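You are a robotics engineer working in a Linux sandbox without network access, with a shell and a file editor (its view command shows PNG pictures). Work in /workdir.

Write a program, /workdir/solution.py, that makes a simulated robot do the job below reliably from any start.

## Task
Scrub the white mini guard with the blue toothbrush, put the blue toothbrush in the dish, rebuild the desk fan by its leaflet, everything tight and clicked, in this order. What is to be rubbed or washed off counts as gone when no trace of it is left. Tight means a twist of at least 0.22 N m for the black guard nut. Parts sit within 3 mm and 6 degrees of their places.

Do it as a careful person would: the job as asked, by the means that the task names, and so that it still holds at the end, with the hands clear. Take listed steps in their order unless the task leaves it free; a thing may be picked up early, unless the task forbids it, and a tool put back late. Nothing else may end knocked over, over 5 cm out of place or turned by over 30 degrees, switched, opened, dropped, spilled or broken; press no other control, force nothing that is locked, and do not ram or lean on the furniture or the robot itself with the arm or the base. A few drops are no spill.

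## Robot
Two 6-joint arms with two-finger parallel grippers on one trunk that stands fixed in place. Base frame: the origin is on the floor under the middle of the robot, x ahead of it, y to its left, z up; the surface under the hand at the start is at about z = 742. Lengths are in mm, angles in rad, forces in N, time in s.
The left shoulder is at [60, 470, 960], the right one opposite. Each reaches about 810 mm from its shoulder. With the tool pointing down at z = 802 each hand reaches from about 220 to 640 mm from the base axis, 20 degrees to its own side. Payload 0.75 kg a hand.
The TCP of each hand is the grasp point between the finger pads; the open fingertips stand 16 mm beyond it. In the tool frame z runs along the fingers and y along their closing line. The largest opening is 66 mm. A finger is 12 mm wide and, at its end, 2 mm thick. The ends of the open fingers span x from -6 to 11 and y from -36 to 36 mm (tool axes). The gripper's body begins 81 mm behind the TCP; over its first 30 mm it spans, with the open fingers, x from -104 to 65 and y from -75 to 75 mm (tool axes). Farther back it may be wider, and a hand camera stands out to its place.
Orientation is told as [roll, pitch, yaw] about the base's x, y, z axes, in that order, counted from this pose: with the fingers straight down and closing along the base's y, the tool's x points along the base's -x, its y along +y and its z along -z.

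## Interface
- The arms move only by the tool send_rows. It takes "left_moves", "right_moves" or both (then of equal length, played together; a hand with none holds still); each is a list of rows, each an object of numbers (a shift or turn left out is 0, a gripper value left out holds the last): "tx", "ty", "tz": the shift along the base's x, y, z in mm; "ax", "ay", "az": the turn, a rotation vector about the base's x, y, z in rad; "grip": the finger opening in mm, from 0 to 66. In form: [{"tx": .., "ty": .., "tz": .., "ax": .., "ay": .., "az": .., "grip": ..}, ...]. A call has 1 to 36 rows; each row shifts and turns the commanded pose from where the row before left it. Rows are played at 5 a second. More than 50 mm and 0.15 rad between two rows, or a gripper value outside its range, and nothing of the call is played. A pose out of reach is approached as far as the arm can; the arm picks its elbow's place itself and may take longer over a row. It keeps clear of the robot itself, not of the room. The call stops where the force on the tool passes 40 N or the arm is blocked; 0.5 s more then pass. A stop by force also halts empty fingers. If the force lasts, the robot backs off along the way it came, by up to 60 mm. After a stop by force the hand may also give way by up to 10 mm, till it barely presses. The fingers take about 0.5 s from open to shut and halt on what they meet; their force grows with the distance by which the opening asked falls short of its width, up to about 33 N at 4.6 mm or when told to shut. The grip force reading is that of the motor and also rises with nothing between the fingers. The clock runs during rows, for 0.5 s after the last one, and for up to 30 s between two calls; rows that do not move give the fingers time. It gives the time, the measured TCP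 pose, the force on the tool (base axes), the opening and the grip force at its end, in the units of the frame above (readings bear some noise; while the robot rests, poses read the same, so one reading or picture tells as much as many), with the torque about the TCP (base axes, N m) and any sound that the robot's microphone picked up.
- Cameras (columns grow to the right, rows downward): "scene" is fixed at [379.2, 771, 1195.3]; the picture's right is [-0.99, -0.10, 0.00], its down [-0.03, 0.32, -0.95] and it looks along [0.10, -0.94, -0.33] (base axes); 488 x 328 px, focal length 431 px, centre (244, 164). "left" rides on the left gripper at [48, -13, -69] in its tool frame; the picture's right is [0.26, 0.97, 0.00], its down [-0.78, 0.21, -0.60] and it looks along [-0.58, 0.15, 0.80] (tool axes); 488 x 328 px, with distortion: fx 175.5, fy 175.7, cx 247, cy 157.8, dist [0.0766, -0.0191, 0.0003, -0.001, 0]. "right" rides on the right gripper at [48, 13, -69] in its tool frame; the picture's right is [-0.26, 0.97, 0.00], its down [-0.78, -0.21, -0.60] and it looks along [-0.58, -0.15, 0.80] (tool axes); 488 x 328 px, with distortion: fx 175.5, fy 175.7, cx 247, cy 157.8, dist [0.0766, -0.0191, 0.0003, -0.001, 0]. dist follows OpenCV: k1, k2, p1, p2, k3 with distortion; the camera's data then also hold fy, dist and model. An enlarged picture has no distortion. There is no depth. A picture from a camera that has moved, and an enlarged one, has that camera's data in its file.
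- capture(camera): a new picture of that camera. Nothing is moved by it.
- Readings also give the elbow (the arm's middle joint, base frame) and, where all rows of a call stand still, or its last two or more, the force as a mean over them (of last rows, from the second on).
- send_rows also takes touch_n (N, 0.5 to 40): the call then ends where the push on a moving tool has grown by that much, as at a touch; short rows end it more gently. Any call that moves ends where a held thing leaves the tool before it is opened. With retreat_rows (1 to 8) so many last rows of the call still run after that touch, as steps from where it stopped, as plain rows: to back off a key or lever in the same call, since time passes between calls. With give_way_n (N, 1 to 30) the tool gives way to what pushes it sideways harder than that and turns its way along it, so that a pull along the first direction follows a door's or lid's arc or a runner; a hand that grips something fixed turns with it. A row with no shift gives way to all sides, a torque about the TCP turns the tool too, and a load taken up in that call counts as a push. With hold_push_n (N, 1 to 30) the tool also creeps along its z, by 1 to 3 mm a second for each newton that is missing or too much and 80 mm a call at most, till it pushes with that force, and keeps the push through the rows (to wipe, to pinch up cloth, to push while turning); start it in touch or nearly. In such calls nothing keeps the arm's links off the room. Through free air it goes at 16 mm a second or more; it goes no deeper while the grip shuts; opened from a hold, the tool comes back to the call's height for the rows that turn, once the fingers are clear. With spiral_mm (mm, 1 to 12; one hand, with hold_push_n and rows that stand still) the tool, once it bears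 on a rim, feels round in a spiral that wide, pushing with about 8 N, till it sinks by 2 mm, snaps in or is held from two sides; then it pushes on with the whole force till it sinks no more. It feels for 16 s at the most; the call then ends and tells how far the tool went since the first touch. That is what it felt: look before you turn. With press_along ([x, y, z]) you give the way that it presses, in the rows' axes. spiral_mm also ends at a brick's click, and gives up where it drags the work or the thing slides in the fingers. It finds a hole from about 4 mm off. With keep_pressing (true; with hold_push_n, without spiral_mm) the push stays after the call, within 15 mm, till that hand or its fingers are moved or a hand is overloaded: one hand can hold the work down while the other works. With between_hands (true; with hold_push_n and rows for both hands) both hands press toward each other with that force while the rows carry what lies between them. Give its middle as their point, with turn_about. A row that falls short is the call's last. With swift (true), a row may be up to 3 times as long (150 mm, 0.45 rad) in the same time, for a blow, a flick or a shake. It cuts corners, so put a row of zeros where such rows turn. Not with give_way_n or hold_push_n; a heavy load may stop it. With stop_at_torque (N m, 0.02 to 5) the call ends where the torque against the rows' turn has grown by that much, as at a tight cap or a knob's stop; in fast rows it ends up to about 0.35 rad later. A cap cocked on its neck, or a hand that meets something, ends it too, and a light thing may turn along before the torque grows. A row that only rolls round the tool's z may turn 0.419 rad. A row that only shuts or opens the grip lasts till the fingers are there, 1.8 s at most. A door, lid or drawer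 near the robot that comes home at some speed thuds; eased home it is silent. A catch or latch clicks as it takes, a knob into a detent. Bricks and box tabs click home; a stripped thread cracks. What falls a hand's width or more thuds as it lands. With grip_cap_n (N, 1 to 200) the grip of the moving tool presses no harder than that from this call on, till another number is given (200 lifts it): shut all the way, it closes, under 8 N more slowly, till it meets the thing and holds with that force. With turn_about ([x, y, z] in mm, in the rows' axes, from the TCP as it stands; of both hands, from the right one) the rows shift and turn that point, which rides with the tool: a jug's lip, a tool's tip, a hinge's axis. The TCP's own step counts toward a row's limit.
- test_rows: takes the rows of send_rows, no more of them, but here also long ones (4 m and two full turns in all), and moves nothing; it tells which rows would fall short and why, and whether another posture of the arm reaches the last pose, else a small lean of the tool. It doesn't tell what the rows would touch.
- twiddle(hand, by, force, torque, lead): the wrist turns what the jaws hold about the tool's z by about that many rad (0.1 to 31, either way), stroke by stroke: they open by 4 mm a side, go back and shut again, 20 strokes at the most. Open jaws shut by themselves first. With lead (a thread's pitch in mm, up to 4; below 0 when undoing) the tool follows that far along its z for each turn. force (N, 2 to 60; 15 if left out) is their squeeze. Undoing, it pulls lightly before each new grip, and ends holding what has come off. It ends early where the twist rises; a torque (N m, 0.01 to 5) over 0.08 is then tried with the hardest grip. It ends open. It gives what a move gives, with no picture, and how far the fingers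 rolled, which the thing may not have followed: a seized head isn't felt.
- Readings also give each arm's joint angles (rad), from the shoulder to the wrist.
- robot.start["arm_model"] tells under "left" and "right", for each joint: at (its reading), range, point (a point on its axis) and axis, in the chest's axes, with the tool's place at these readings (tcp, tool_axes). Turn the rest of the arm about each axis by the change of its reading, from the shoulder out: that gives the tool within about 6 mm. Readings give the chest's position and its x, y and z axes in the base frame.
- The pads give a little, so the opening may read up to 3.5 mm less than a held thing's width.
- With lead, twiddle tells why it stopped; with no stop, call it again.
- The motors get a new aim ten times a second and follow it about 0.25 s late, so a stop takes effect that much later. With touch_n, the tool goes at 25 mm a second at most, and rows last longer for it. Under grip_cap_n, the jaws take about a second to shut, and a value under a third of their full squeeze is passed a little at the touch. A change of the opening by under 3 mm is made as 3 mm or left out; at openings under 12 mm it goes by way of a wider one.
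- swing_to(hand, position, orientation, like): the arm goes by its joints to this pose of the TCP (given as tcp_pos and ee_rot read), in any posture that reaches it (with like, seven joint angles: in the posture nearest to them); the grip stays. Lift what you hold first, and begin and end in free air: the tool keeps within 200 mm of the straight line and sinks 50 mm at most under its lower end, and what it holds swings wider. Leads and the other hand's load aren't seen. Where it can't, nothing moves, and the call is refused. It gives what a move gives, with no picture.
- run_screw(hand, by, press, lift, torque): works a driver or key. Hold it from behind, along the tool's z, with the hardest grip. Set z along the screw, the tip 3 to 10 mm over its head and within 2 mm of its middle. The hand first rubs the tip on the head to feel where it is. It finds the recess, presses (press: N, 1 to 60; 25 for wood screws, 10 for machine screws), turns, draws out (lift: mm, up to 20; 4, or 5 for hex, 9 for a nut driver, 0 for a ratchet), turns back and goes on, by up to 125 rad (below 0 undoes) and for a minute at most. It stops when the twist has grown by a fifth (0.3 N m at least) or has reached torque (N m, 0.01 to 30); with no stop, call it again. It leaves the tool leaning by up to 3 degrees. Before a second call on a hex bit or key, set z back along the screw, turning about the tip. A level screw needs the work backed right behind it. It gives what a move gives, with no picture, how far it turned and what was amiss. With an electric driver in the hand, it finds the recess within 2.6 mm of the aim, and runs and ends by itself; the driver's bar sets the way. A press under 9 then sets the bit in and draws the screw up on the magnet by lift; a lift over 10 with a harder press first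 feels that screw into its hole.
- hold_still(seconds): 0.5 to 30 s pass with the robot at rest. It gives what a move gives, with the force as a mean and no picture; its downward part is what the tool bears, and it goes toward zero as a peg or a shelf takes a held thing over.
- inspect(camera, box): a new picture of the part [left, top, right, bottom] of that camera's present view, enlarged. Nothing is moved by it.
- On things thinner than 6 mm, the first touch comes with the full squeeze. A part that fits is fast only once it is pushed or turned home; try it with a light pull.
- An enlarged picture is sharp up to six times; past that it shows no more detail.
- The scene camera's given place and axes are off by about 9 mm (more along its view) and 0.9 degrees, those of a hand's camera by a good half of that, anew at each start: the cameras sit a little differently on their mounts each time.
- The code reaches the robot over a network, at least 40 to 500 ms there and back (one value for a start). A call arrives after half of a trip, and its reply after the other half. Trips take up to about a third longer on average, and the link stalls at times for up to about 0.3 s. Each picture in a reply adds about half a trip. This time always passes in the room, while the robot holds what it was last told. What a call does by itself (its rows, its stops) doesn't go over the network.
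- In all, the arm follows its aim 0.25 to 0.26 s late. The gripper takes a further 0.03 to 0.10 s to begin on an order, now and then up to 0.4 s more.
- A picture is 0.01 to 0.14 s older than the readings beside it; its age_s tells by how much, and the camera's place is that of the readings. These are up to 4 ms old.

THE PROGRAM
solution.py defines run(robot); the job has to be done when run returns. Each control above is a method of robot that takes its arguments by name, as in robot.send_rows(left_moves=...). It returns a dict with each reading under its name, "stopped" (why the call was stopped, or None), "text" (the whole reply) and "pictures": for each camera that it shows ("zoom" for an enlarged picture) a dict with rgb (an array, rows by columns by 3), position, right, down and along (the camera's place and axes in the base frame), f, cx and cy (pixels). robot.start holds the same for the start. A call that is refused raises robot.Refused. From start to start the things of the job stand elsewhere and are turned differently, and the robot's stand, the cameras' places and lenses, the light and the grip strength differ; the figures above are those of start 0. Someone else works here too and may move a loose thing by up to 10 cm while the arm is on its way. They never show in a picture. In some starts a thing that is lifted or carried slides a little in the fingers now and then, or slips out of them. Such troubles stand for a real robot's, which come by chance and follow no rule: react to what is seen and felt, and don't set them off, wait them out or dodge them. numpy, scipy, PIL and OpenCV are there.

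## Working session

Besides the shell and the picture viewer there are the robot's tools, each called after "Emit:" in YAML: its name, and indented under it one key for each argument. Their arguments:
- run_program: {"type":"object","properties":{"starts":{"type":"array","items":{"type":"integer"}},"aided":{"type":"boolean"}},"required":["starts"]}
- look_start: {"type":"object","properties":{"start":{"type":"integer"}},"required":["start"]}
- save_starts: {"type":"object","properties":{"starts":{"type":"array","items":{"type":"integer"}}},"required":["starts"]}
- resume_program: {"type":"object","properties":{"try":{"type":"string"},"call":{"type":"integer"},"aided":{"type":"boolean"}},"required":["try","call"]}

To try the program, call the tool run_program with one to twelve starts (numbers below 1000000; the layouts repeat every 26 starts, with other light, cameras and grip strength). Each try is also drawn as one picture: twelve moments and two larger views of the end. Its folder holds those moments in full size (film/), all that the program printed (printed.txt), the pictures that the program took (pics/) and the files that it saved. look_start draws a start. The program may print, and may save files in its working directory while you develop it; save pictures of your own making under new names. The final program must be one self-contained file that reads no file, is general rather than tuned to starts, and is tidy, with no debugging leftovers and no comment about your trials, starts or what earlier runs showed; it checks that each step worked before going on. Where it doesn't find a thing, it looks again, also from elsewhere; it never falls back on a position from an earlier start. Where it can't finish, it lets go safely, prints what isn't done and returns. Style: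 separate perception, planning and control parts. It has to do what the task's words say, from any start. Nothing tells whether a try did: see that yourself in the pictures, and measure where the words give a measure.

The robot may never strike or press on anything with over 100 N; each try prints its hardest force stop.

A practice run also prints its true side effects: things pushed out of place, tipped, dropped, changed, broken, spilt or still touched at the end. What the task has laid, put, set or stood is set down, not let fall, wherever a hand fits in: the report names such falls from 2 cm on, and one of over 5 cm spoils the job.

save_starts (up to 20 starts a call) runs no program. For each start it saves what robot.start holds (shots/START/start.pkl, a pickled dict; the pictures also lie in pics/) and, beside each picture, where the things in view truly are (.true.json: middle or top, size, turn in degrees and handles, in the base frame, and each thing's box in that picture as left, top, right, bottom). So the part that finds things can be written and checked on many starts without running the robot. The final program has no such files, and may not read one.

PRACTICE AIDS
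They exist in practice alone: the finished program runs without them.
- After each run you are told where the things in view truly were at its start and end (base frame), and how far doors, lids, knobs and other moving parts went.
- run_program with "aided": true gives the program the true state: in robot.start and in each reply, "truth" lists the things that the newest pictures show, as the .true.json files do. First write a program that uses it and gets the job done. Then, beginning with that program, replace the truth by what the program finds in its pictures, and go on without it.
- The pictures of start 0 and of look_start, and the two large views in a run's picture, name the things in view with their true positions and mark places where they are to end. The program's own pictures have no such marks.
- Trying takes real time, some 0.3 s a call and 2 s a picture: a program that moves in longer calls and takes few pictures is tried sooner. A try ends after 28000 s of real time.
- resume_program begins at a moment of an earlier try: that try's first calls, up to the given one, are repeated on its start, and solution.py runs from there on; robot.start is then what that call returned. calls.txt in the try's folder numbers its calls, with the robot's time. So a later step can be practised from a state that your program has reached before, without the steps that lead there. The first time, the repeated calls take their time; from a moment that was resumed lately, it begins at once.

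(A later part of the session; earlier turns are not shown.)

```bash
        if not cap.mounted:
            self.link.sounds.clear()
            self.mount(cap, white, self.seat(white, CAP_LOOSE, end * PIN_REACH), [11.5])
        self.click_home(cap)


def run(robot):
    Job(robot).run()
E
python3 - <<'E'
s=open('src/38_bench.py').read()
s=s.replace("    home: bool = False\n","    came_from: np.ndarray = None\n    lost: bool = False\n    mounted: bool = False\n")
open('src/38_bench.py','w').write(s)
s=open('src/50_plan.py').read()
s=s.replace('''    def stroke(self''','''    def fingertip_press(self, thing):
        """The hand and tool pose with which shut fingers best touch the top of a part."""
        top, solids = apply(thing.pose, thing.part.height * UP), self.bench.solids(thing)
        options = [(side, lean, pose(tool_rotation(yaw, lean), top) @ pose(p=[-min(7.0, 2.5 + 25 * lean), 0, -16]))
                   for side in SIDES for lean in np.arange(0, 0.8, 0.1) for yaw in np.arange(-3, 3, 0.25)]
        side, _, T = min(options, key=lambda o: 10 * o[1] ** 2 + posture_cost(self.kins[o[0]], o[2], 0, solids, TABLE_Z))
        return side, T

    def stroke(self''')
open('src/50_plan.py','w').write(s)
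s=open('src/10_geometry.py').read()
s=s[:s.index("\n    def to_true")]+"\n\n"
open('src/10_geometry.py','w').write(s)
E
cat > dev/spy.py <<'E'
"""dev-only tracing: trace.txt, fit overlays (fits/), views.pkl (jpeg), checkpoints (ck.pkl)"""
import pickle,time,os,sys,glob,json,numpy as np,cv2,math,traceback
np.set_printoptions(precision=1,suppress=True,linewidth=200)
def install(G,resume=None,stop=None):
    cv2.setNumThreads(1)
    S=dict(n=0,t=0,job=None,fit=0,depth=0);f=open('trace.txt','w',buffering=1);os.makedirs('fits',exist_ok=True);data=open('data.pkl','wb')
    def say(*a): print('%d %.0f'%(S['n'],S['t']),*a,file=f)
    def dump(*a): pickle.dump(a,data);data.flush()
    G['print']=lambda *a:(say('!!',*a),print(*a));G['say']=say
    six=lambda d:' '.join('%.1f'%x for x in d[:3])+' /'+' '.join('%.0f'%(x*1e3) for x in d[3:])
    call0=G['Link'].call
    def call(self,name,**k):
        r=call0(self,name,**k);S['n']+=1;S['t']=r.get('time',S['t'])
        if r.get('stopped') or r.get('heard'): say('**',name,r.get('stopped'),r.get('heard'))
        if name=='send_rows' and S['job']: dump('rows',S['n'],k,{x:y for x,y in r.items() if x not in('text','pictures','truth')},{h:a.command for h,a in S['job'].hands.arms.items()})
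        return r
    G['Link'].call=call
    v0=G['View'].__init__
    def vinit(self,p,kin,op):
        v0(self,p,kin,op);self.n=S['n'];dump('view',S['n'],dict(p,rgb=cv2.imencode('.png',self.rgb)[1]),kin.sign,op)
    G['View'].__init__=vinit
    fit0=G['fit_edges'];parts=[p for p in G.values() if isinstance(p,G['Part'])]
    def fit(E,T,V,fr,reach=8.):
        r=fit0(E,T,V,fr,reach);nm=next((p.name for p in parts if p.edges is E),'?');who=sys._getframe(2).f_code.co_name
        dump('fit',S['n'],nm,T,[v.n for v in V],fr,reach,r.pose,r.share,who)
        say('  fit',nm.split()[0],who,'%.2f'%r.share,'at',r.pose[:3,3],'d',six(G['difference'](r.pose,T)));return r
    G['fit_edges']=fit
    def wrap(owner,name,before=None,after=None):
        g=G[name] if owner is None else getattr(G[owner],name);static=owner and isinstance(G[owner].__dict__[name],staticmethod)
        def w(*a,**k):
            if before: before(*a,**k)
            n=S['n'];r=g(*a,**k);S['used']=S['n']-n
            if after: after(r,*a,**k)
            return r
        if owner is None: G[name]=w
        else: setattr(G[owner],name,staticmethod(w) if static else w)
    def cal(r,V,K): say('cal %.2f'%r,*[np.r_[k.joint_error*1e3,k.mount_error[:3]] for k in K]);dump('cal',[(k.sign,k.joint_error,k.mount_error) for k in K])
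    wrap(None,'calibrate',after=cal)
    wrap(None,'dustiness',after=lambda r,*a:say('  dust',(r*100).round()))
    wrap('Hands','pick',lambda s,t,l:say('pick',t.part.name,l.side,'cost %.0f lean %.2f'%(l.cost,math.acos(-(l.start@l.grasp.tool)[2,2])),l.start[:3,3],'->',l.end[:3,3]))
    wrap('Hands','take',after=lambda r,s,a,*x:say('  took',a.opening))
    for n in('set_down','hand_over','search','recover','fit_on'): wrap('Hands',n,lambda *a,n=n,**k:say(n))
    wrap('Hands','descend',after=lambda r,a,g,*x:say('  descend',r,six(G['difference'](a.pose,g)),a.reading('ft_force')))
    wrap('Arm','settle',after=lambda r,a,T,tol=.6,tries=8:tol<1 and say('  settle',S['used'],six(G['difference'](a.pose,T))))
    wrap('Arm','relax',lambda a:say('  relax',sys._getframe(2).f_code.co_name,a.pose[:3,3],a.reading('ft_force'),a.reading('moment')[2]))
    def ck(job,name,step):
        say('=====',name,'cpu %.0f'%time.process_time());b=job.bench;ix=lambda t:None if t is None else b.things.index(t)
        dump('ck',S['n'],S['t'],name,dict(things=[{k:v for k,v in t.__dict__.items() if k!='part'} for t in b.things],plane=b.plane,fixtures=b.fixtures,dusty=job.dusty_level,
             gauged={(s,ix(t)):v for (s,t),v in job.gauged.items()},arms={h:(a.kin.joint_error,a.kin.mount_error,a.command,a.lead,ix(a.load),a.grasp) for h,a in job.hands.arms.items()}))
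        if stop and stop in name: raise SystemExit
    wrap('Job','persist',ck)
    def run(robot):
        if resume:
            D=records(resume[0]);c=[d for d in D if d[0]=='ck' and resume[1] in d[3]][0];st=c[4];S['n']=c[1]
            robot.start['pictures']=[d for d in D if d[0]=='start'][0][1]
        dump('start',robot.start['pictures'])
        job=S['job']=G['Job'](robot)
        if resume:
            b=job.bench;b.plane,b.fixtures,job.dusty_level=st['plane'],st['fixtures'],st['dusty']
            for t,d in zip(b.things,st['things']): t.__dict__.update(d)
            job.gauged={(s,b.things[i]):v for (s,i),v in st['gauged'].items()}
            for h,a in job.hands.arms.items():
                a.kin.joint_error,a.kin.mount_error,a.command,a.lead,i,a.grasp=st['arms'][h];a.load=None if i is None else b.things[i]
            cal(0,0,[a.kin for a in job.hands.arms.values()]);steps=job.steps();i=[n for n,_ in steps].index(c[3]);job.steps=lambda:steps[i:];job.left.pause()
        try: job.run()
        except SystemExit: pass
        except Exception: say(traceback.format_exc());raise
    G['run']=run
def records(run):
    f=open(glob.glob(f'/workdir/runs/{run}*/data.pkl')[0] if not os.path.exists(f'/workdir/runs/{run}') else f'/workdir/runs/{run}/data.pkl','rb');D=[]
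    while True:
        try: D.append(pickle.load(f))
        except Exception: return D
E
cat > build.sh <<'E'
#!/bin/bash
# ./build.sh final | ./build.sh [install args, e.g. "resume=('027_start14','impeller'),stop='teal'"]
cd /workdir
if [ "$1" = final ]; then cat src/*.py > solution.py; else
(echo "import os;os.environ['OMP_NUM_THREADS']=os.environ['OPENBLAS_NUM_THREADS']='1'"; cat src/*.py; echo "import sys;sys.path.insert(0,'/workdir/dev');import spy;spy.install(globals(),$1)") > solution.py; fi
python3 -m py_compile solution.py
E
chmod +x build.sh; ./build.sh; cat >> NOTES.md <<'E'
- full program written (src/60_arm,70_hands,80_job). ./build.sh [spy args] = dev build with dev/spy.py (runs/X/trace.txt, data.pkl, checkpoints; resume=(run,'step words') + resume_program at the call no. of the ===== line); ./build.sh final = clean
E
```

```text
(no output)
```

Emit:
run_program:
  starts: [14,1]

```text
start 14: the program ran to its end; ended at 1090 s after 806 calls; force stops 0; side effects: none; picture: runs/027_start14/film.png
truly, at the start (base frame, mm): blue toothbrush middle [474.0, -308.0, 759.0], turned -179.0 degrees; white mini guard middle [372.0, 59.0, 769.0], turned -15.0 degrees; dish top [325.0, -221.0, 746.0], turned -90.0 degrees; teal front guard middle [675.0, -211.0, 765.0], turned -180.0 degrees; black guard nut middle [643.0, 171.0, 749.0], turned -83.0 degrees; yellow impeller middle [624.0, 33.0, 762.0], turned 115.0 degrees; orange rim cap middle [529.0, -155.0, 750.0], turned 61.0 degrees; orange rim cap middle [405.0, -120.0, 750.0], turned -88.0 degrees; dish middle [325.0, -221.0, 748.0], turned -90.0 degrees; yellow shaft cap middle [368.0, 251.0, 753.0], turned 90.0 degrees; brass thumb nut middle [315.0, 250.0, 749.0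], turned 90.0 degrees; brush rest middle [445.0, -308.0, 752.0], turned -89.0 degrees; white thermal fuse middle [368.0, 306.0, 754.0], turned -90.0 degrees; front motor shield middle [450.0, 281.0, 756.0], turned -90.0 degrees; brass thumb nut middle [315.0, 302.0, 749.0], turned 90.0 degrees; rotor middle [565.0, 271.0, 820.0], turned 90.0 degrees
truly, at the end (base frame, mm): blue toothbrush middle [323.0, -225.0, 752.0], turned -92.0 degrees; white mini guard middle [316.0, 45.0, 769.0], turned 6.0 degrees; dish top [325.0, -221.0, 746.0], turned -90.0 degrees; teal front guard middle [675.0, -211.0, 765.0], turned -180.0 degrees; black guard nut middle [643.0, 171.0, 749.0], turned -83.0 degrees; yellow impeller middle [624.0, 33.0, 762.0], turned 115.0 degrees; orange rim cap middle [529.0, -155.0, 750.0], turned 61.0 degrees; orange rim cap middle [405.0, -120.0, 750.0], turned -88.0 degrees; brass thumb nut middle [315.0, 406.0, 749.0], turned 90.0 degrees; brass thumb nut middle [315.0, 354.0, 749.0], turned 90.0 degrees; white thermal fuse middle [368.0, 306.0, 754.0], turned -90.0 degrees; rear motor frame middle [490.0, 466.0, 796.0], turned -90.0 degrees; brass thumb nut middle [315.0, 302.0, 749.0], turned 90.0 degrees; brown lead middle [493.0, -486.0, 751.0]; yellow shaft cap middle [368.0, 251.0, 753.0], turned 90.0 degrees; front motor shield middle [450.0, 281.0, 756.0], turned -90.0 degrees
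Trying to scrub the white guard: the white mini guard is not where it was.
Trying to scrub the white guard: the white mini guard is not where it was.
Trying to scrub the white guard: the dust does not come off.
Trying to scrub the white guard: the blue toothbrush is not where it was.
Trying to scrub the white guard: the blue toothbrush is not where it was.
Trying to scrub the white guard: the blue toothbrush is not where it was.
Trying to scrub the white guard: the blue toothbrush is not where it was.
Trying to scrub the white guard: the blue toothbrush is not where it was.
Not done: scrub the white guard; put the toothbrush in the dish; clear the small parts from round the motor; mount the white guard; tighten the guard nut; click the impeller on; mount the teal guard; click the far rim cap on; click the near rim cap on

start 1: the program ran to its end; ended at 820 s after 770 calls; force stops 0; side effects: none; picture: runs/027_start1/film.png
truly, at the start (base frame, mm): blue toothbrush middle [470.0, -243.0, 759.0], turned -178.0 degrees; white mini guard middle [409.0, 166.0, 769.0], turned -88.0 degrees; dish top [325.0, -121.0, 746.0], turned -90.0 degrees; teal front guard middle [675.0, -111.0, 765.0], turned -180.0 degrees; black guard nut middle [619.0, 303.0, 749.0], turned -3.0 degrees; yellow impeller middle [641.0, 184.0, 762.0], turned 90.0 degrees; orange rim cap middle [536.0, -181.0, 750.0], turned 6.0 degrees; orange rim cap middle [381.0, 24.0, 750.0], turned 11.0 degrees; dish middle [325.0, -121.0, 748.0], turned -90.0 degrees; brass thumb nut middle [315.0, 350.0, 749.0], turned 90.0 degrees; yellow shaft cap middle [368.0, 351.0, 753.0], turned 90.0 degrees; brush rest middle [441.0, -244.0, 752.0], turned -88.0 degrees; brass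 thumb nut middle [315.0, 402.0, 749.0], turned 90.0 degrees; front motor shield middle [450.0, 381.0, 756.0], turned -90.0 degrees; white thermal fuse middle [368.0, 406.0, 754.0], turned -90.0 degrees; rotor middle [565.0, 371.0, 820.0], turned 90.0 degrees
truly, at the end (base frame, mm): blue toothbrush middle [451.0, 151.0, 773.0], turned 19.0 degrees; white mini guard middle [413.0, 156.0, 769.0], turned -95.0 degrees; dish top [325.0, -121.0, 746.0], turned -90.0 degrees; teal front guard middle [675.0, -111.0, 765.0], turned -180.0 degrees; black guard nut middle [619.0, 303.0, 749.0], turned -3.0 degrees; yellow impeller middle [641.0, 184.0, 762.0], turned 90.0 degrees; orange rim cap middle [536.0, -181.0, 750.0], turned 6.0 degrees; orange rim cap middle [381.0, 24.0, 750.0], turned 11.0 degrees; brass thumb nut middle [315.0, 454.0, 749.0], turned 90.0 degrees; brass thumb nut middle [315.0, 402.0, 749.0], turned 90.0 degrees; black capacitor middle [377.0, 468.0, 757.0], turned -90.0 degrees; white thermal fuse middle [368.0, 406.0, 754.0], turned -90.0 degrees; brass thumb nut middle [315.0, 350.0, 749.0], turned 90.0 degrees; yellow shaft cap middle [368.0, 351.0, 753.0], turned 90.0 degrees; blue bearing cover middle [380.0, 554.0, 754.0], turned 90.0 degrees; brown plug middle [475.0, -479.0, 770.0], turned 90.0 degrees
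Trying to scrub the white guard: the white mini guard is not where it was.
Trying to scrub the white guard: the white mini guard is not where it was.
Trying to scrub the white guard: the left hand was stopped: stopped in row 13 (left hand): the held thing left the tool; the commanded pose is now the measured one.
Trying to scrub the white guard: the blue toothbrush can't be found.
Trying to scrub the white guard: the blue toothbrush can't be found.
Trying to scrub the white guard: the blue toothbrush can't be found.
Trying to scrub the white guard: the blue toothbrush can't be found.
Trying to scrub the white guard: the blue toothbrush can't be found.
Not done: scrub the white guard; put the toothbrush in the dish; clear the small parts from round the motor; mount the white guard; tighten the guard nut; click the impeller on; mount the teal guard; click the far rim cap on; click the near rim cap on
```

```bash
cd /workdir && wc -l src/*.py && ls runs | tail -8
```

```text
   16 src/00_head.py
  180 src/10_geometry.py
   40 src/12_solids.py
  222 src/20_views.py
  148 src/30_fit.py
   70 src/32_find.py
  118 src/35_parts.py
   91 src/38_bench.py
  251 src/50_plan.py
  217 src/60_arm.py
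  264 src/70_hands.py
  298 src/80_job.py
 1915 total
021_start14
022_start14
023_start14
024_start14
025_start14
026_start14
027_start1
027_start14
```

```bash
cd /workdir && cat src/00_head.py src/10_geometry.py src/12_solids.py src/20_views.py
```

```text
"""Scrub the white guard, put the toothbrush in the dish and rebuild the desk fan."""

import collections
import dataclasses
import functools
import itertools
import math

import cv2
import numpy as np
from scipy import ndimage, sparse
from scipy.sparse.csgraph import connected_components
from scipy.spatial import ConvexHull
from scipy.spatial.transform import Rotation


# ======================================================================
# Geometry and arm kinematics
# ======================================================================

UP = np.array([0.0, 0.0, 1.0])
TOOL_DOWN = np.diag([-1.0, 1.0, -1.0])
SIDES = ("left", "right")
TABLE_Z = 742.0
BOTH = (1, -1)


def rot_y(a):
    c, s = math.cos(a), math.sin(a)
    return np.array([[c, 0, s], [0, 1, 0], [-s, 0, c]])


def rot_z(a):
    c, s = math.cos(a), math.sin(a)
    return np.array([[c, -s, 0], [s, c, 0], [0, 0, 1]])


def rot(vector):
    return cv2.Rodrigues(np.array(vector, float))[0]


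def rotvec(R):
    return Rotation.from_matrix(R).as_rotvec()


def pose(R=None, p=(0, 0, 0)):
    T = np.eye(4)
    if R is not None:
        T[:3, :3] = R
    T[:3, 3] = p
    return T


def inverse(T):
    return pose(T[:3, :3].T, -T[:3, :3].T @ T[:3, 3])


def apply(T, points):
    return np.asarray(points, float) @ T[:3, :3].T + T[:3, 3]


def shifted(T, shift):
    return pose(T[:3, :3], T[:3, 3] + shift)


def nudged(T, twist):
    """T shifted by twist[:3] and turned about its own origin by twist[3:], in base axes."""
    return pose(rot(twist[3:]) @ T[:3, :3], T[:3, 3] + twist[:3])


def difference(A, B):
    """The twist that takes B to A."""
    return np.concatenate([A[:3, 3] - B[:3, 3], rotvec(A[:3, :3] @ B[:3, :3].T)])


def norm(v):
    return np.linalg.norm(v, axis=-1)


def unit(v):
    v = np.asarray(v, float)
    return v / np.maximum(np.linalg.norm(v, axis=-1, keepdims=True), 1e-9)


def wrap(angle, period=2 * math.pi):
    return (angle + period / 2) % period - period / 2


def heading(angle):
    return np.array([math.cos(angle), math.sin(angle), 0.0])


def spokes(count):
    return np.array([heading(2 * math.pi * (i + 0.5) / count) for i in range(count)])


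def bearing(v):
    return math.atan2(v[1], v[0])


def yaw_of(T):
    return bearing(T[:3, 0])


def tilt_of(T):
    return math.acos(np.clip(T[2, 2], -1, 1))


def upright(p, yaw=0.0):
    return pose(rot_z(yaw), p)


def tool_rotation(yaw, lean=0.0):
    """Fingers closing level and across `yaw`, their tips leaning that way by `lean`."""
    return rot_z(yaw) @ rot_y(-lean) @ TOOL_DOWN


def pinch(point, lean, yaw=0.0, depth=0.0):
    """The tool pose whose fingertips reach `depth` beyond the point."""
    return pose(tool_rotation(yaw, lean), point) @ pose(p=[-2.5, 0, depth - 16])


def backed(T, distance):
    """A tool pose drawn back along its fingers."""
    return shifted(T, -distance * T[:3, 2])


def raised(T, height):
    return shifted(T, height * UP)


def between(A, B, step, turn_step):
    """Evenly spaced poses from just after A to B."""
    d = difference(B, A)
    n = max(1, math.ceil(norm(d[:3]) / step), math.ceil(norm(d[3:]) / turn_step))
    return [nudged(A, d * (i + 1) / n) for i in range(n)]


class Kinematics:
    """One arm: its nominal chain, and the joint and camera errors that calibration finds."""

    UPPER_ARM, ELBOW_SET, FOREARM, HAND = 305.85, 0.19595, 300.0, 199.8
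    LOW = np.array([-3.05, -1.81, 0.04, -3.0, 0.2, -3.0])
    HIGH = np.array([3.05, 1.22, 3.05, 3.0, 2.15, 3.0])
    CAMERA_MOUNT = {"left": ([-0.5437, -0.4182, 1.2640], [47.7, -12.7, -68.7]),
                    "right": ([-0.4483, -0.5823, 1.7591], [47.7, 12.7, -68.7])}

    def __init__(self, side):
        self.sign = 1 if side == "right" else -1
        self.shoulder = np.array([60.0, -470.0 * self.sign, 960.0])
        turn, place = self.CAMERA_MOUNT[side]
        self.nominal_mount = pose(rot(turn), place)
        self.joint_error = np.zeros(6)
        self.mount_error = np.zeros(6)

    @property
    def mount(self):
        return nudged(self.nominal_mount, self.mount_error)

    def chain(self, q):
        """The tool pose, and a point on and the direction of each joint axis."""
        s = self.sign
        waist = rot_z(s * q[0])
        elbow = self.shoulder + waist @ rot_y(q[1] + self.ELBOW_SET)[:, 2] * self.UPPER_ARM
        forearm = waist @ rot_y(q[1] + q[2])
        wrist = elbow + forearm[:, 2] * self.FOREARM
        rolled = forearm @ rot_z(s * q[3])
        tool = rolled @ rot_y(q[4]) @ rot_z(s * q[5])
        points = np.array([self.shoulder, self.shoulder, elbow, wrist, wrist, wrist])
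        axes = np.array([s * UP, waist[:, 1], waist[:, 1], s * forearm[:, 2], rolled[:, 1], s * tool[:, 2]])
        return pose(tool, wrist + tool[:, 2] * self.HAND), points, axes

    def forward(self, q):
        return self.chain(q)[0]

    def jacobian(self, q, point=None):
        tool, points, axes = self.chain(q)
        point = tool[:3, 3] if point is None else point
        return np.vstack([np.cross(axes, point - points).T, axes.T])

    def wrist(self, T):
        """The wrist's place at this tool pose, from the shoulder."""
        return T[:3, 3] - T[:3, 2] * self.HAND - self.shoulder

    def joints(self, T):
        """Joint angles for a tool pose; out of reach, those of the stretched arm."""
        s, a, b = self.sign, self.UPPER_ARM, self.FOREARM
        w = self.wrist(T)
        bend = math.acos(max(-1.0, min(1.0, (w @ w - a * a - b * b) / (2 * a * b))))
        lift = math.atan2(math.hypot(w[0], w[1]), w[2]) - math.atan2(b * math.sin(bend), a + b * math.cos(bend))
        M = (rot_z(bearing(w)) @ rot_y(lift + bend)).T @ T[:3, :3]
        return np.array([s * bearing(w), lift - self.ELBOW_SET, bend + self.ELBOW_SET,
                         s * math.atan2(M[1, 2], M[0, 2]), math.acos(max(-1.0, min(1.0, M[2, 2]))),
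                         s * math.atan2(M[2, 1], -M[2, 0])])


def solid(bottom, top, x=0.0, y=0.0, half=(0, 0), r=0.0, hole=-1e6):
    """An upright prism: a rectangle of these half sizes grown by r, hollow out to `hole`."""
    return [x, y, 0.0, *half, hole, r, bottom, top]


def block(xs, ys, top):
    return solid(-50, top, sum(xs) / 2, sum(ys) / 2, ((xs[1] - xs[0]) / 2, (ys[1] - ys[0]) / 2))


def placed(solids, T):
    """Upright prisms that hold these solids once they are moved by T."""
    out = np.array(solids, float)
    half_height, slant = (out[:, 8] - out[:, 7]) / 2, norm(T[2, :2])
    middle = apply(T, np.column_stack([out[:, :2], out[:, 7] + half_height]))
    rise = abs(T[2, 2]) * half_height + out[:, 3:5] @ np.abs(T[2, :2]) + slant * out[:, 6]
    out[:, :2], out[:, 2], out[:, 7], out[:, 8] = middle[:, :2], yaw_of(T), middle[:, 2] - rise, middle[:, 2] + rise
    return out


def outline(solids):
    """Points round the top and bottom of each solid."""
    points = []
    for x, y, _, half_x, half_y, _, r, bottom, top in solids:
        out = spokes(4 * math.ceil(0.8 + r / 16))
        points += [np.sign(out) * [half_x, half_y, 0] + r * out + [x, y, z] for z in (bottom, top)]
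    return np.vstack(points)


def gaps(points, solids):
    """For each solid, its distance from the nearest of the points; negative if one is inside."""
    x, y, yaw, half_x, half_y, hole, r, bottom, top = solids.T
    dx, dy, z = points[:, :1] - x, points[:, 1:2] - y, points[:, 2:]

    def corner(a, b):
        return np.where((a > 0) & (b > 0), np.sqrt(a * a + b * b), np.maximum(a, b))

    core = corner(np.abs(dx * np.cos(yaw) + dy * np.sin(yaw)) - half_x, np.abs(dy * np.cos(yaw) - dx * np.sin(yaw)) - half_y)
    return corner(np.maximum(core - r, hole - core), np.maximum(bottom - z, z - top)).min(0)


# ======================================================================
# Perception: pictures and self-calibration
# ======================================================================

class Lens:
    """Maps between rays in a camera's frame and pixel indices."""

    def __init__(self, picture):
        self.focal = np.array([picture["f"], picture.get("fy", picture["f"])], float)
        self.centre = np.array([picture["cx"], picture["cy"]], float) - 0.5
        self.dist = np.array(picture["dist"], float) if picture.get("dist") is not None else None
        self.size = np.array(picture["rgb"].shape[1::-1])

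    def project(self, v):
        n = v[..., :2] / np.maximum(v[..., 2:], 1e-3)
        if self.dist is not None:
            k1, k2, p1, p2, _ = self.dist
            x, y = np.clip(n[..., 0], -3, 3), np.clip(n[..., 1], -3, 3)
            r2 = np.minimum(x * x + y * y, 3.5)
            n = n * (1 + k1 * r2 + k2 * r2 * r2)[..., None] + np.stack(
                [2 * p1 * x * y + p2 * (r2 + 2 * x * x), p1 * (r2 + 2 * y * y) + 2 * p2 * x * y], -1)
        return n * self.focal + self.centre

    def rays(self, pixels):
        n = (np.asarray(pixels, float).reshape(-1, 2) - self.centre) / self.focal
        if self.dist is not None and len(n):
            n = cv2.undistortPointsIter(n[:, None], np.eye(3), self.dist, None, None, (3, 50, 1e-9))[:, 0]
        return np.column_stack([n, np.ones(len(n))])


def finger_planes():
    """The faces of a hull round one finger, its pad lying in the tool's plane y = 0."""
    sections = [(17, -5, 9, 4), (0, -10, 14, 12), (-44, -28, 28, 26), (-62, -28, 28, 30)]
    return ConvexHull([(x, y, z) for z, back, front, thick in sections
                       for x in (back, front) for y in (-0.5, thick)]).equations


FINGER_PLANES = finger_planes()


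class View:
    """A hand camera's picture, placed by the calibrated kinematics of its arm."""

    def __init__(self, picture, kin, opening):
        self.rgb = np.ascontiguousarray(picture["rgb"], np.uint8)
        self.lens = Lens(picture)
        self.kin = kin
        self.opening = opening
        u, _, vt = np.linalg.svd(np.array([picture["right"], picture["down"], picture["along"]], float).T)
        self.read_joints = kin.joints(pose(u @ vt, picture["position"]) @ inverse(kin.nominal_mount))
        self.place()

    def place(self, reading_noise=0.0):
        self.joints = self.read_joints + self.kin.joint_error + reading_noise
        self.tool = self.kin.forward(self.joints)
        self.camera = self.tool @ self.kin.mount
        self.eye = self.camera[:3, 3]

    def to_camera(self, points):
        return (np.asarray(points, float) - self.eye) @ self.camera[:3, :3]

    def project(self, points):
        return self.lens.project(self.to_camera(points))

    def directions(self, pixels):
        return unit(self.lens.rays(pixels) @ self.camera[:3, :3].T)

    def on_level(self, pixels, z):
        """Where the rays through these pixels meet the height z."""
        d = self.directions(pixels)
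        return self.eye + d * ((z - self.eye[2]) / np.minimum(d[:, 2:], -1e-3))

    def behind_fingers(self, points):
        """Which of these points the hand's own fingers hide."""
        eye, ends = self.kin.mount[:3, 3], apply(inverse(self.tool), points)
        hidden = np.zeros(ends.shape[:-1], bool)
        for sign in (1, -1):
            normals = FINGER_PLANES[:, :3] * [1, sign, 1]
            outside = normals @ eye + FINGER_PLANES[:, 3] - FINGER_PLANES[:, 1] * self.opening / 2
            rate = (ends - eye) @ normals.T
            crossing = -outside / np.where(np.abs(rate) < 1e-9, 1e-9, rate)
            hidden |= np.where(rate < 0, crossing, 0).max(-1) < np.where(rate >= 0, crossing, 1).min(-1)
        return hidden

    def clear(self):
        """Mask of the pixels that show something other than the fingers."""
        width, height = self.lens.size
        pixels = np.stack(np.meshgrid(np.linspace(0, width - 1, width // 4), np.linspace(0, height - 1, height // 4)), -1)
        hidden = self.behind_fingers(self.eye + 500 * self.directions(pixels)).reshape(pixels.shape[:2])
        return 1 - cv2.resize(cv2.dilate(hidden.astype(np.uint8), np.ones((3, 3))), (int(width), int(height)),
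                              interpolation=cv2.INTER_NEAREST)

    def log_colour(self):
        return np.log(self.rgb.astype(np.float32) + 10)

    def in_picture(self, points):
        local = self.to_camera(points)
        pixels = self.lens.project(local)
        return (local[..., 2] > 10) & (pixels > 2).all(-1) & (pixels < self.lens.size - 3).all(-1)

    def sample(self, image, points):
        """The image's values where a two-dimensional array of points is seen."""
        pixels = np.clip(self.project(points), -9, 9999).astype(np.float32)
        return cv2.remap(image, pixels[..., 0], pixels[..., 1], cv2.INTER_LINEAR, borderMode=cv2.BORDER_REPLICATE)

    def shows(self, points):
        return self.in_picture(points) & (self.sample(self.clear, points) > 0)


def view_features(view):
    grey = cv2.cvtColor(view.rgb, cv2.COLOR_RGB2GRAY)
    sift = cv2.SIFT_create(900, contrastThreshold=0.015, enable_precise_upscale=True)
    keys, descriptors = sift.detectAndCompute(grey, view.clear)
    if len(keys) < 2:
        return np.zeros((0, 3)), np.zeros((0, 128), np.float32)
    return view.lens.rays([k.pt for k in keys]), np.sqrt(descriptors / descriptors.sum(1, keepdims=True))


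def match_features(first, second):
    """Index pairs of the features that two views share."""
    if min(len(first[0]), len(second[0])) < 20:
        return []
    likeness = first[1] @ second[1].T
    rows = np.arange(len(likeness))
    best = likeness.argmax(1)
    mutual = likeness.argmax(0)[best] == rows
    nearest = 1 - likeness[rows, best]
    likeness[rows, best] = 0
    a = np.flatnonzero(mutual & (nearest < 0.55 * (1 - likeness.max(1))))
    if len(a) < 18:
        return []
    _, fits = cv2.findEssentialMat(first[0][a, :2], second[0][best[a], :2], np.eye(3), cv2.RANSAC, 0.99, 0.004, 300)
    if fits is None or fits.sum() < 15:
        return []
    return [(i, best[i]) for i in a[fits[:, 0] > 0]]


def feature_tracks(views):
    """Scene points seen in several views: first guesses, and (view, point, x, y) for each sighting."""
    features = [view_features(v) for v in views]
    first = np.cumsum([0] + [len(f[0]) for f in features])
    links = np.array([(first[i] + a, first[j] + b) for i in range(len(views)) for j in range(i)
                      for a, b in match_features(features[i], features[j])]).reshape(-1, 2)
    graph = sparse.coo_matrix((np.ones(len(links)), links.T), shape=(first[-1], first[-1]))
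    labels = connected_components(graph, directed=False)[1]
    rays = np.vstack([f[0] for f in features])
    owner = np.repeat(np.arange(len(views)), np.diff(first))
    points, sightings = [], []
    for label in np.flatnonzero(np.bincount(labels) >= 3):
        members = np.flatnonzero(labels == label)
        if len(set(owner[members])) < max(3, len(members) - 1):
            continue
        eyes = np.array([views[i].eye for i in owner[members]])
        along = unit([views[owner[m]].camera[:3, :3] @ rays[m] for m in members])
        across = np.eye(3) - along[:, :, None] * along[:, None, :]
        if np.linalg.eigvalsh(across.sum(0))[0] < 0.02:
            continue
        point = np.linalg.solve(across.sum(0), np.einsum("nij,nj->i", across, eyes))
        if (unit(point - eyes) * along).sum(1).min() > math.cos(0.2):
            sightings += [(owner[m], len(points), *rays[m, :2]) for m in members]
            points.append(point)
    return np.array(points), np.array(sightings)


JOINT_ERROR_SPREAD = [0.02, 0.01, 0.02, 0.06, 0.04, 0.06]
MOUNT_ERROR_SPREAD = [5.0, 5.0, 5.0, 0.008, 0.008, 0.008]
READING_NOISE = 0.0005


def calibrate(views, arms):
    """Bundle adjustment of both arms' joint offsets and camera mounts.

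    Returns the standard deviation, in mm, that is left in the cameras' places on the hands.
    """
    points, sightings = feature_tracks(views)
    if len(points) < 50:
        return math.inf
    vi, pi, seen = sightings[:, 0].astype(int), sightings[:, 1].astype(int), sightings[:, 2:]
    n, shared = len(views), 12 * len(arms)
    noise = np.zeros((n, 6))
    prior = 1 / np.array((JOINT_ERROR_SPREAD + MOUNT_ERROR_SPREAD) * len(arms) + [READING_NOISE] * 6 * n) ** 2
    focal = np.array([v.lens.focal[0] for v in views])[vi]
    rows = np.arange(len(vi) + 1)
    for iteration in range(22):
        chain = np.zeros((n, 6, len(prior)))
        for i, view in enumerate(views):
            k = 12 * arms.index(view.kin)
            moves = view.kin.jacobian(view.joints, view.eye)
            chain[i, :, k:k + 6] = chain[i, :, shared + 6 * i:shared + 6 * i + 6] = moves
            chain[i, :3, k + 6:k + 9] = chain[i, 3:, k + 9:k + 12] = view.tool[:3, :3]
        chain = chain.reshape(6 * n, -1)
        cameras = np.array([v.camera for v in views])[vi]
        reach = points[pi] - cameras[:, :3, 3]
        local = np.einsum("nji,nj->ni", cameras[:, :3, :3], reach)
        depth = np.maximum(local[:, 2:], 20.0)
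        miss = (local[:, :2] / depth - seen) * focal[:, None]
        weight = 1 / np.sqrt(1 + (norm(miss) / max(0.4, 15 * 0.7 ** iteration)) ** 2) / 0.25
        slope = np.concatenate([np.tile(np.eye(2), (len(vi), 1, 1)), -(local[:, :2] / depth)[:, :, None]], 2)
        by_point = slope @ cameras[:, :3, :3].transpose(0, 2, 1) * (focal * weight / depth[:, 0])[:, None, None]
        by_camera = np.concatenate([-by_point, np.cross(by_point, reach[:, None, :])], 2)
        A = sparse.bsr_matrix((by_camera, vi, rows), shape=(2 * len(vi), 6 * n))
        B = sparse.bsr_matrix((by_point, pi, rows), shape=(2 * len(vi), 3 * len(points)))
        blocks = np.tile(1e-5 * np.eye(3), (len(points), 1, 1))
        np.add.at(blocks, pi, by_point.transpose(0, 2, 1) @ by_point)
        spread = sparse.bsr_matrix((np.linalg.inv(blocks), rows[:len(points)], rows[:len(points) + 1]))
        r = (miss * weight[:, None]).ravel()
        coupling = A.T @ B
        H = chain.T @ (A.T @ A - coupling @ spread @ coupling.T).toarray() @ chain + np.diag(prior)
        now = np.concatenate([np.r_[a.joint_error, a.mount_error] for a in arms] + [noise.ravel()])
        step = -np.linalg.solve(H, chain.T @ (A.T @ r - coupling @ (spread @ (B.T @ r))) + prior * now)
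        points -= (spread @ (B.T @ r + coupling.T @ (chain @ step))).reshape(-1, 3)
        noise += step[shared:].reshape(n, 6)
        for arm, change in zip(arms, step[:shared].reshape(-1, 2, 6)):
            arm.joint_error = arm.joint_error + change[0]
            arm.mount_error = arm.mount_error + change[1]
        for view, jitter in zip(views, noise):
            view.place(jitter)
    return float(np.sqrt(np.diag(np.linalg.inv(H))[:shared].reshape(-1, 12)[:, 6:9].max()))
```

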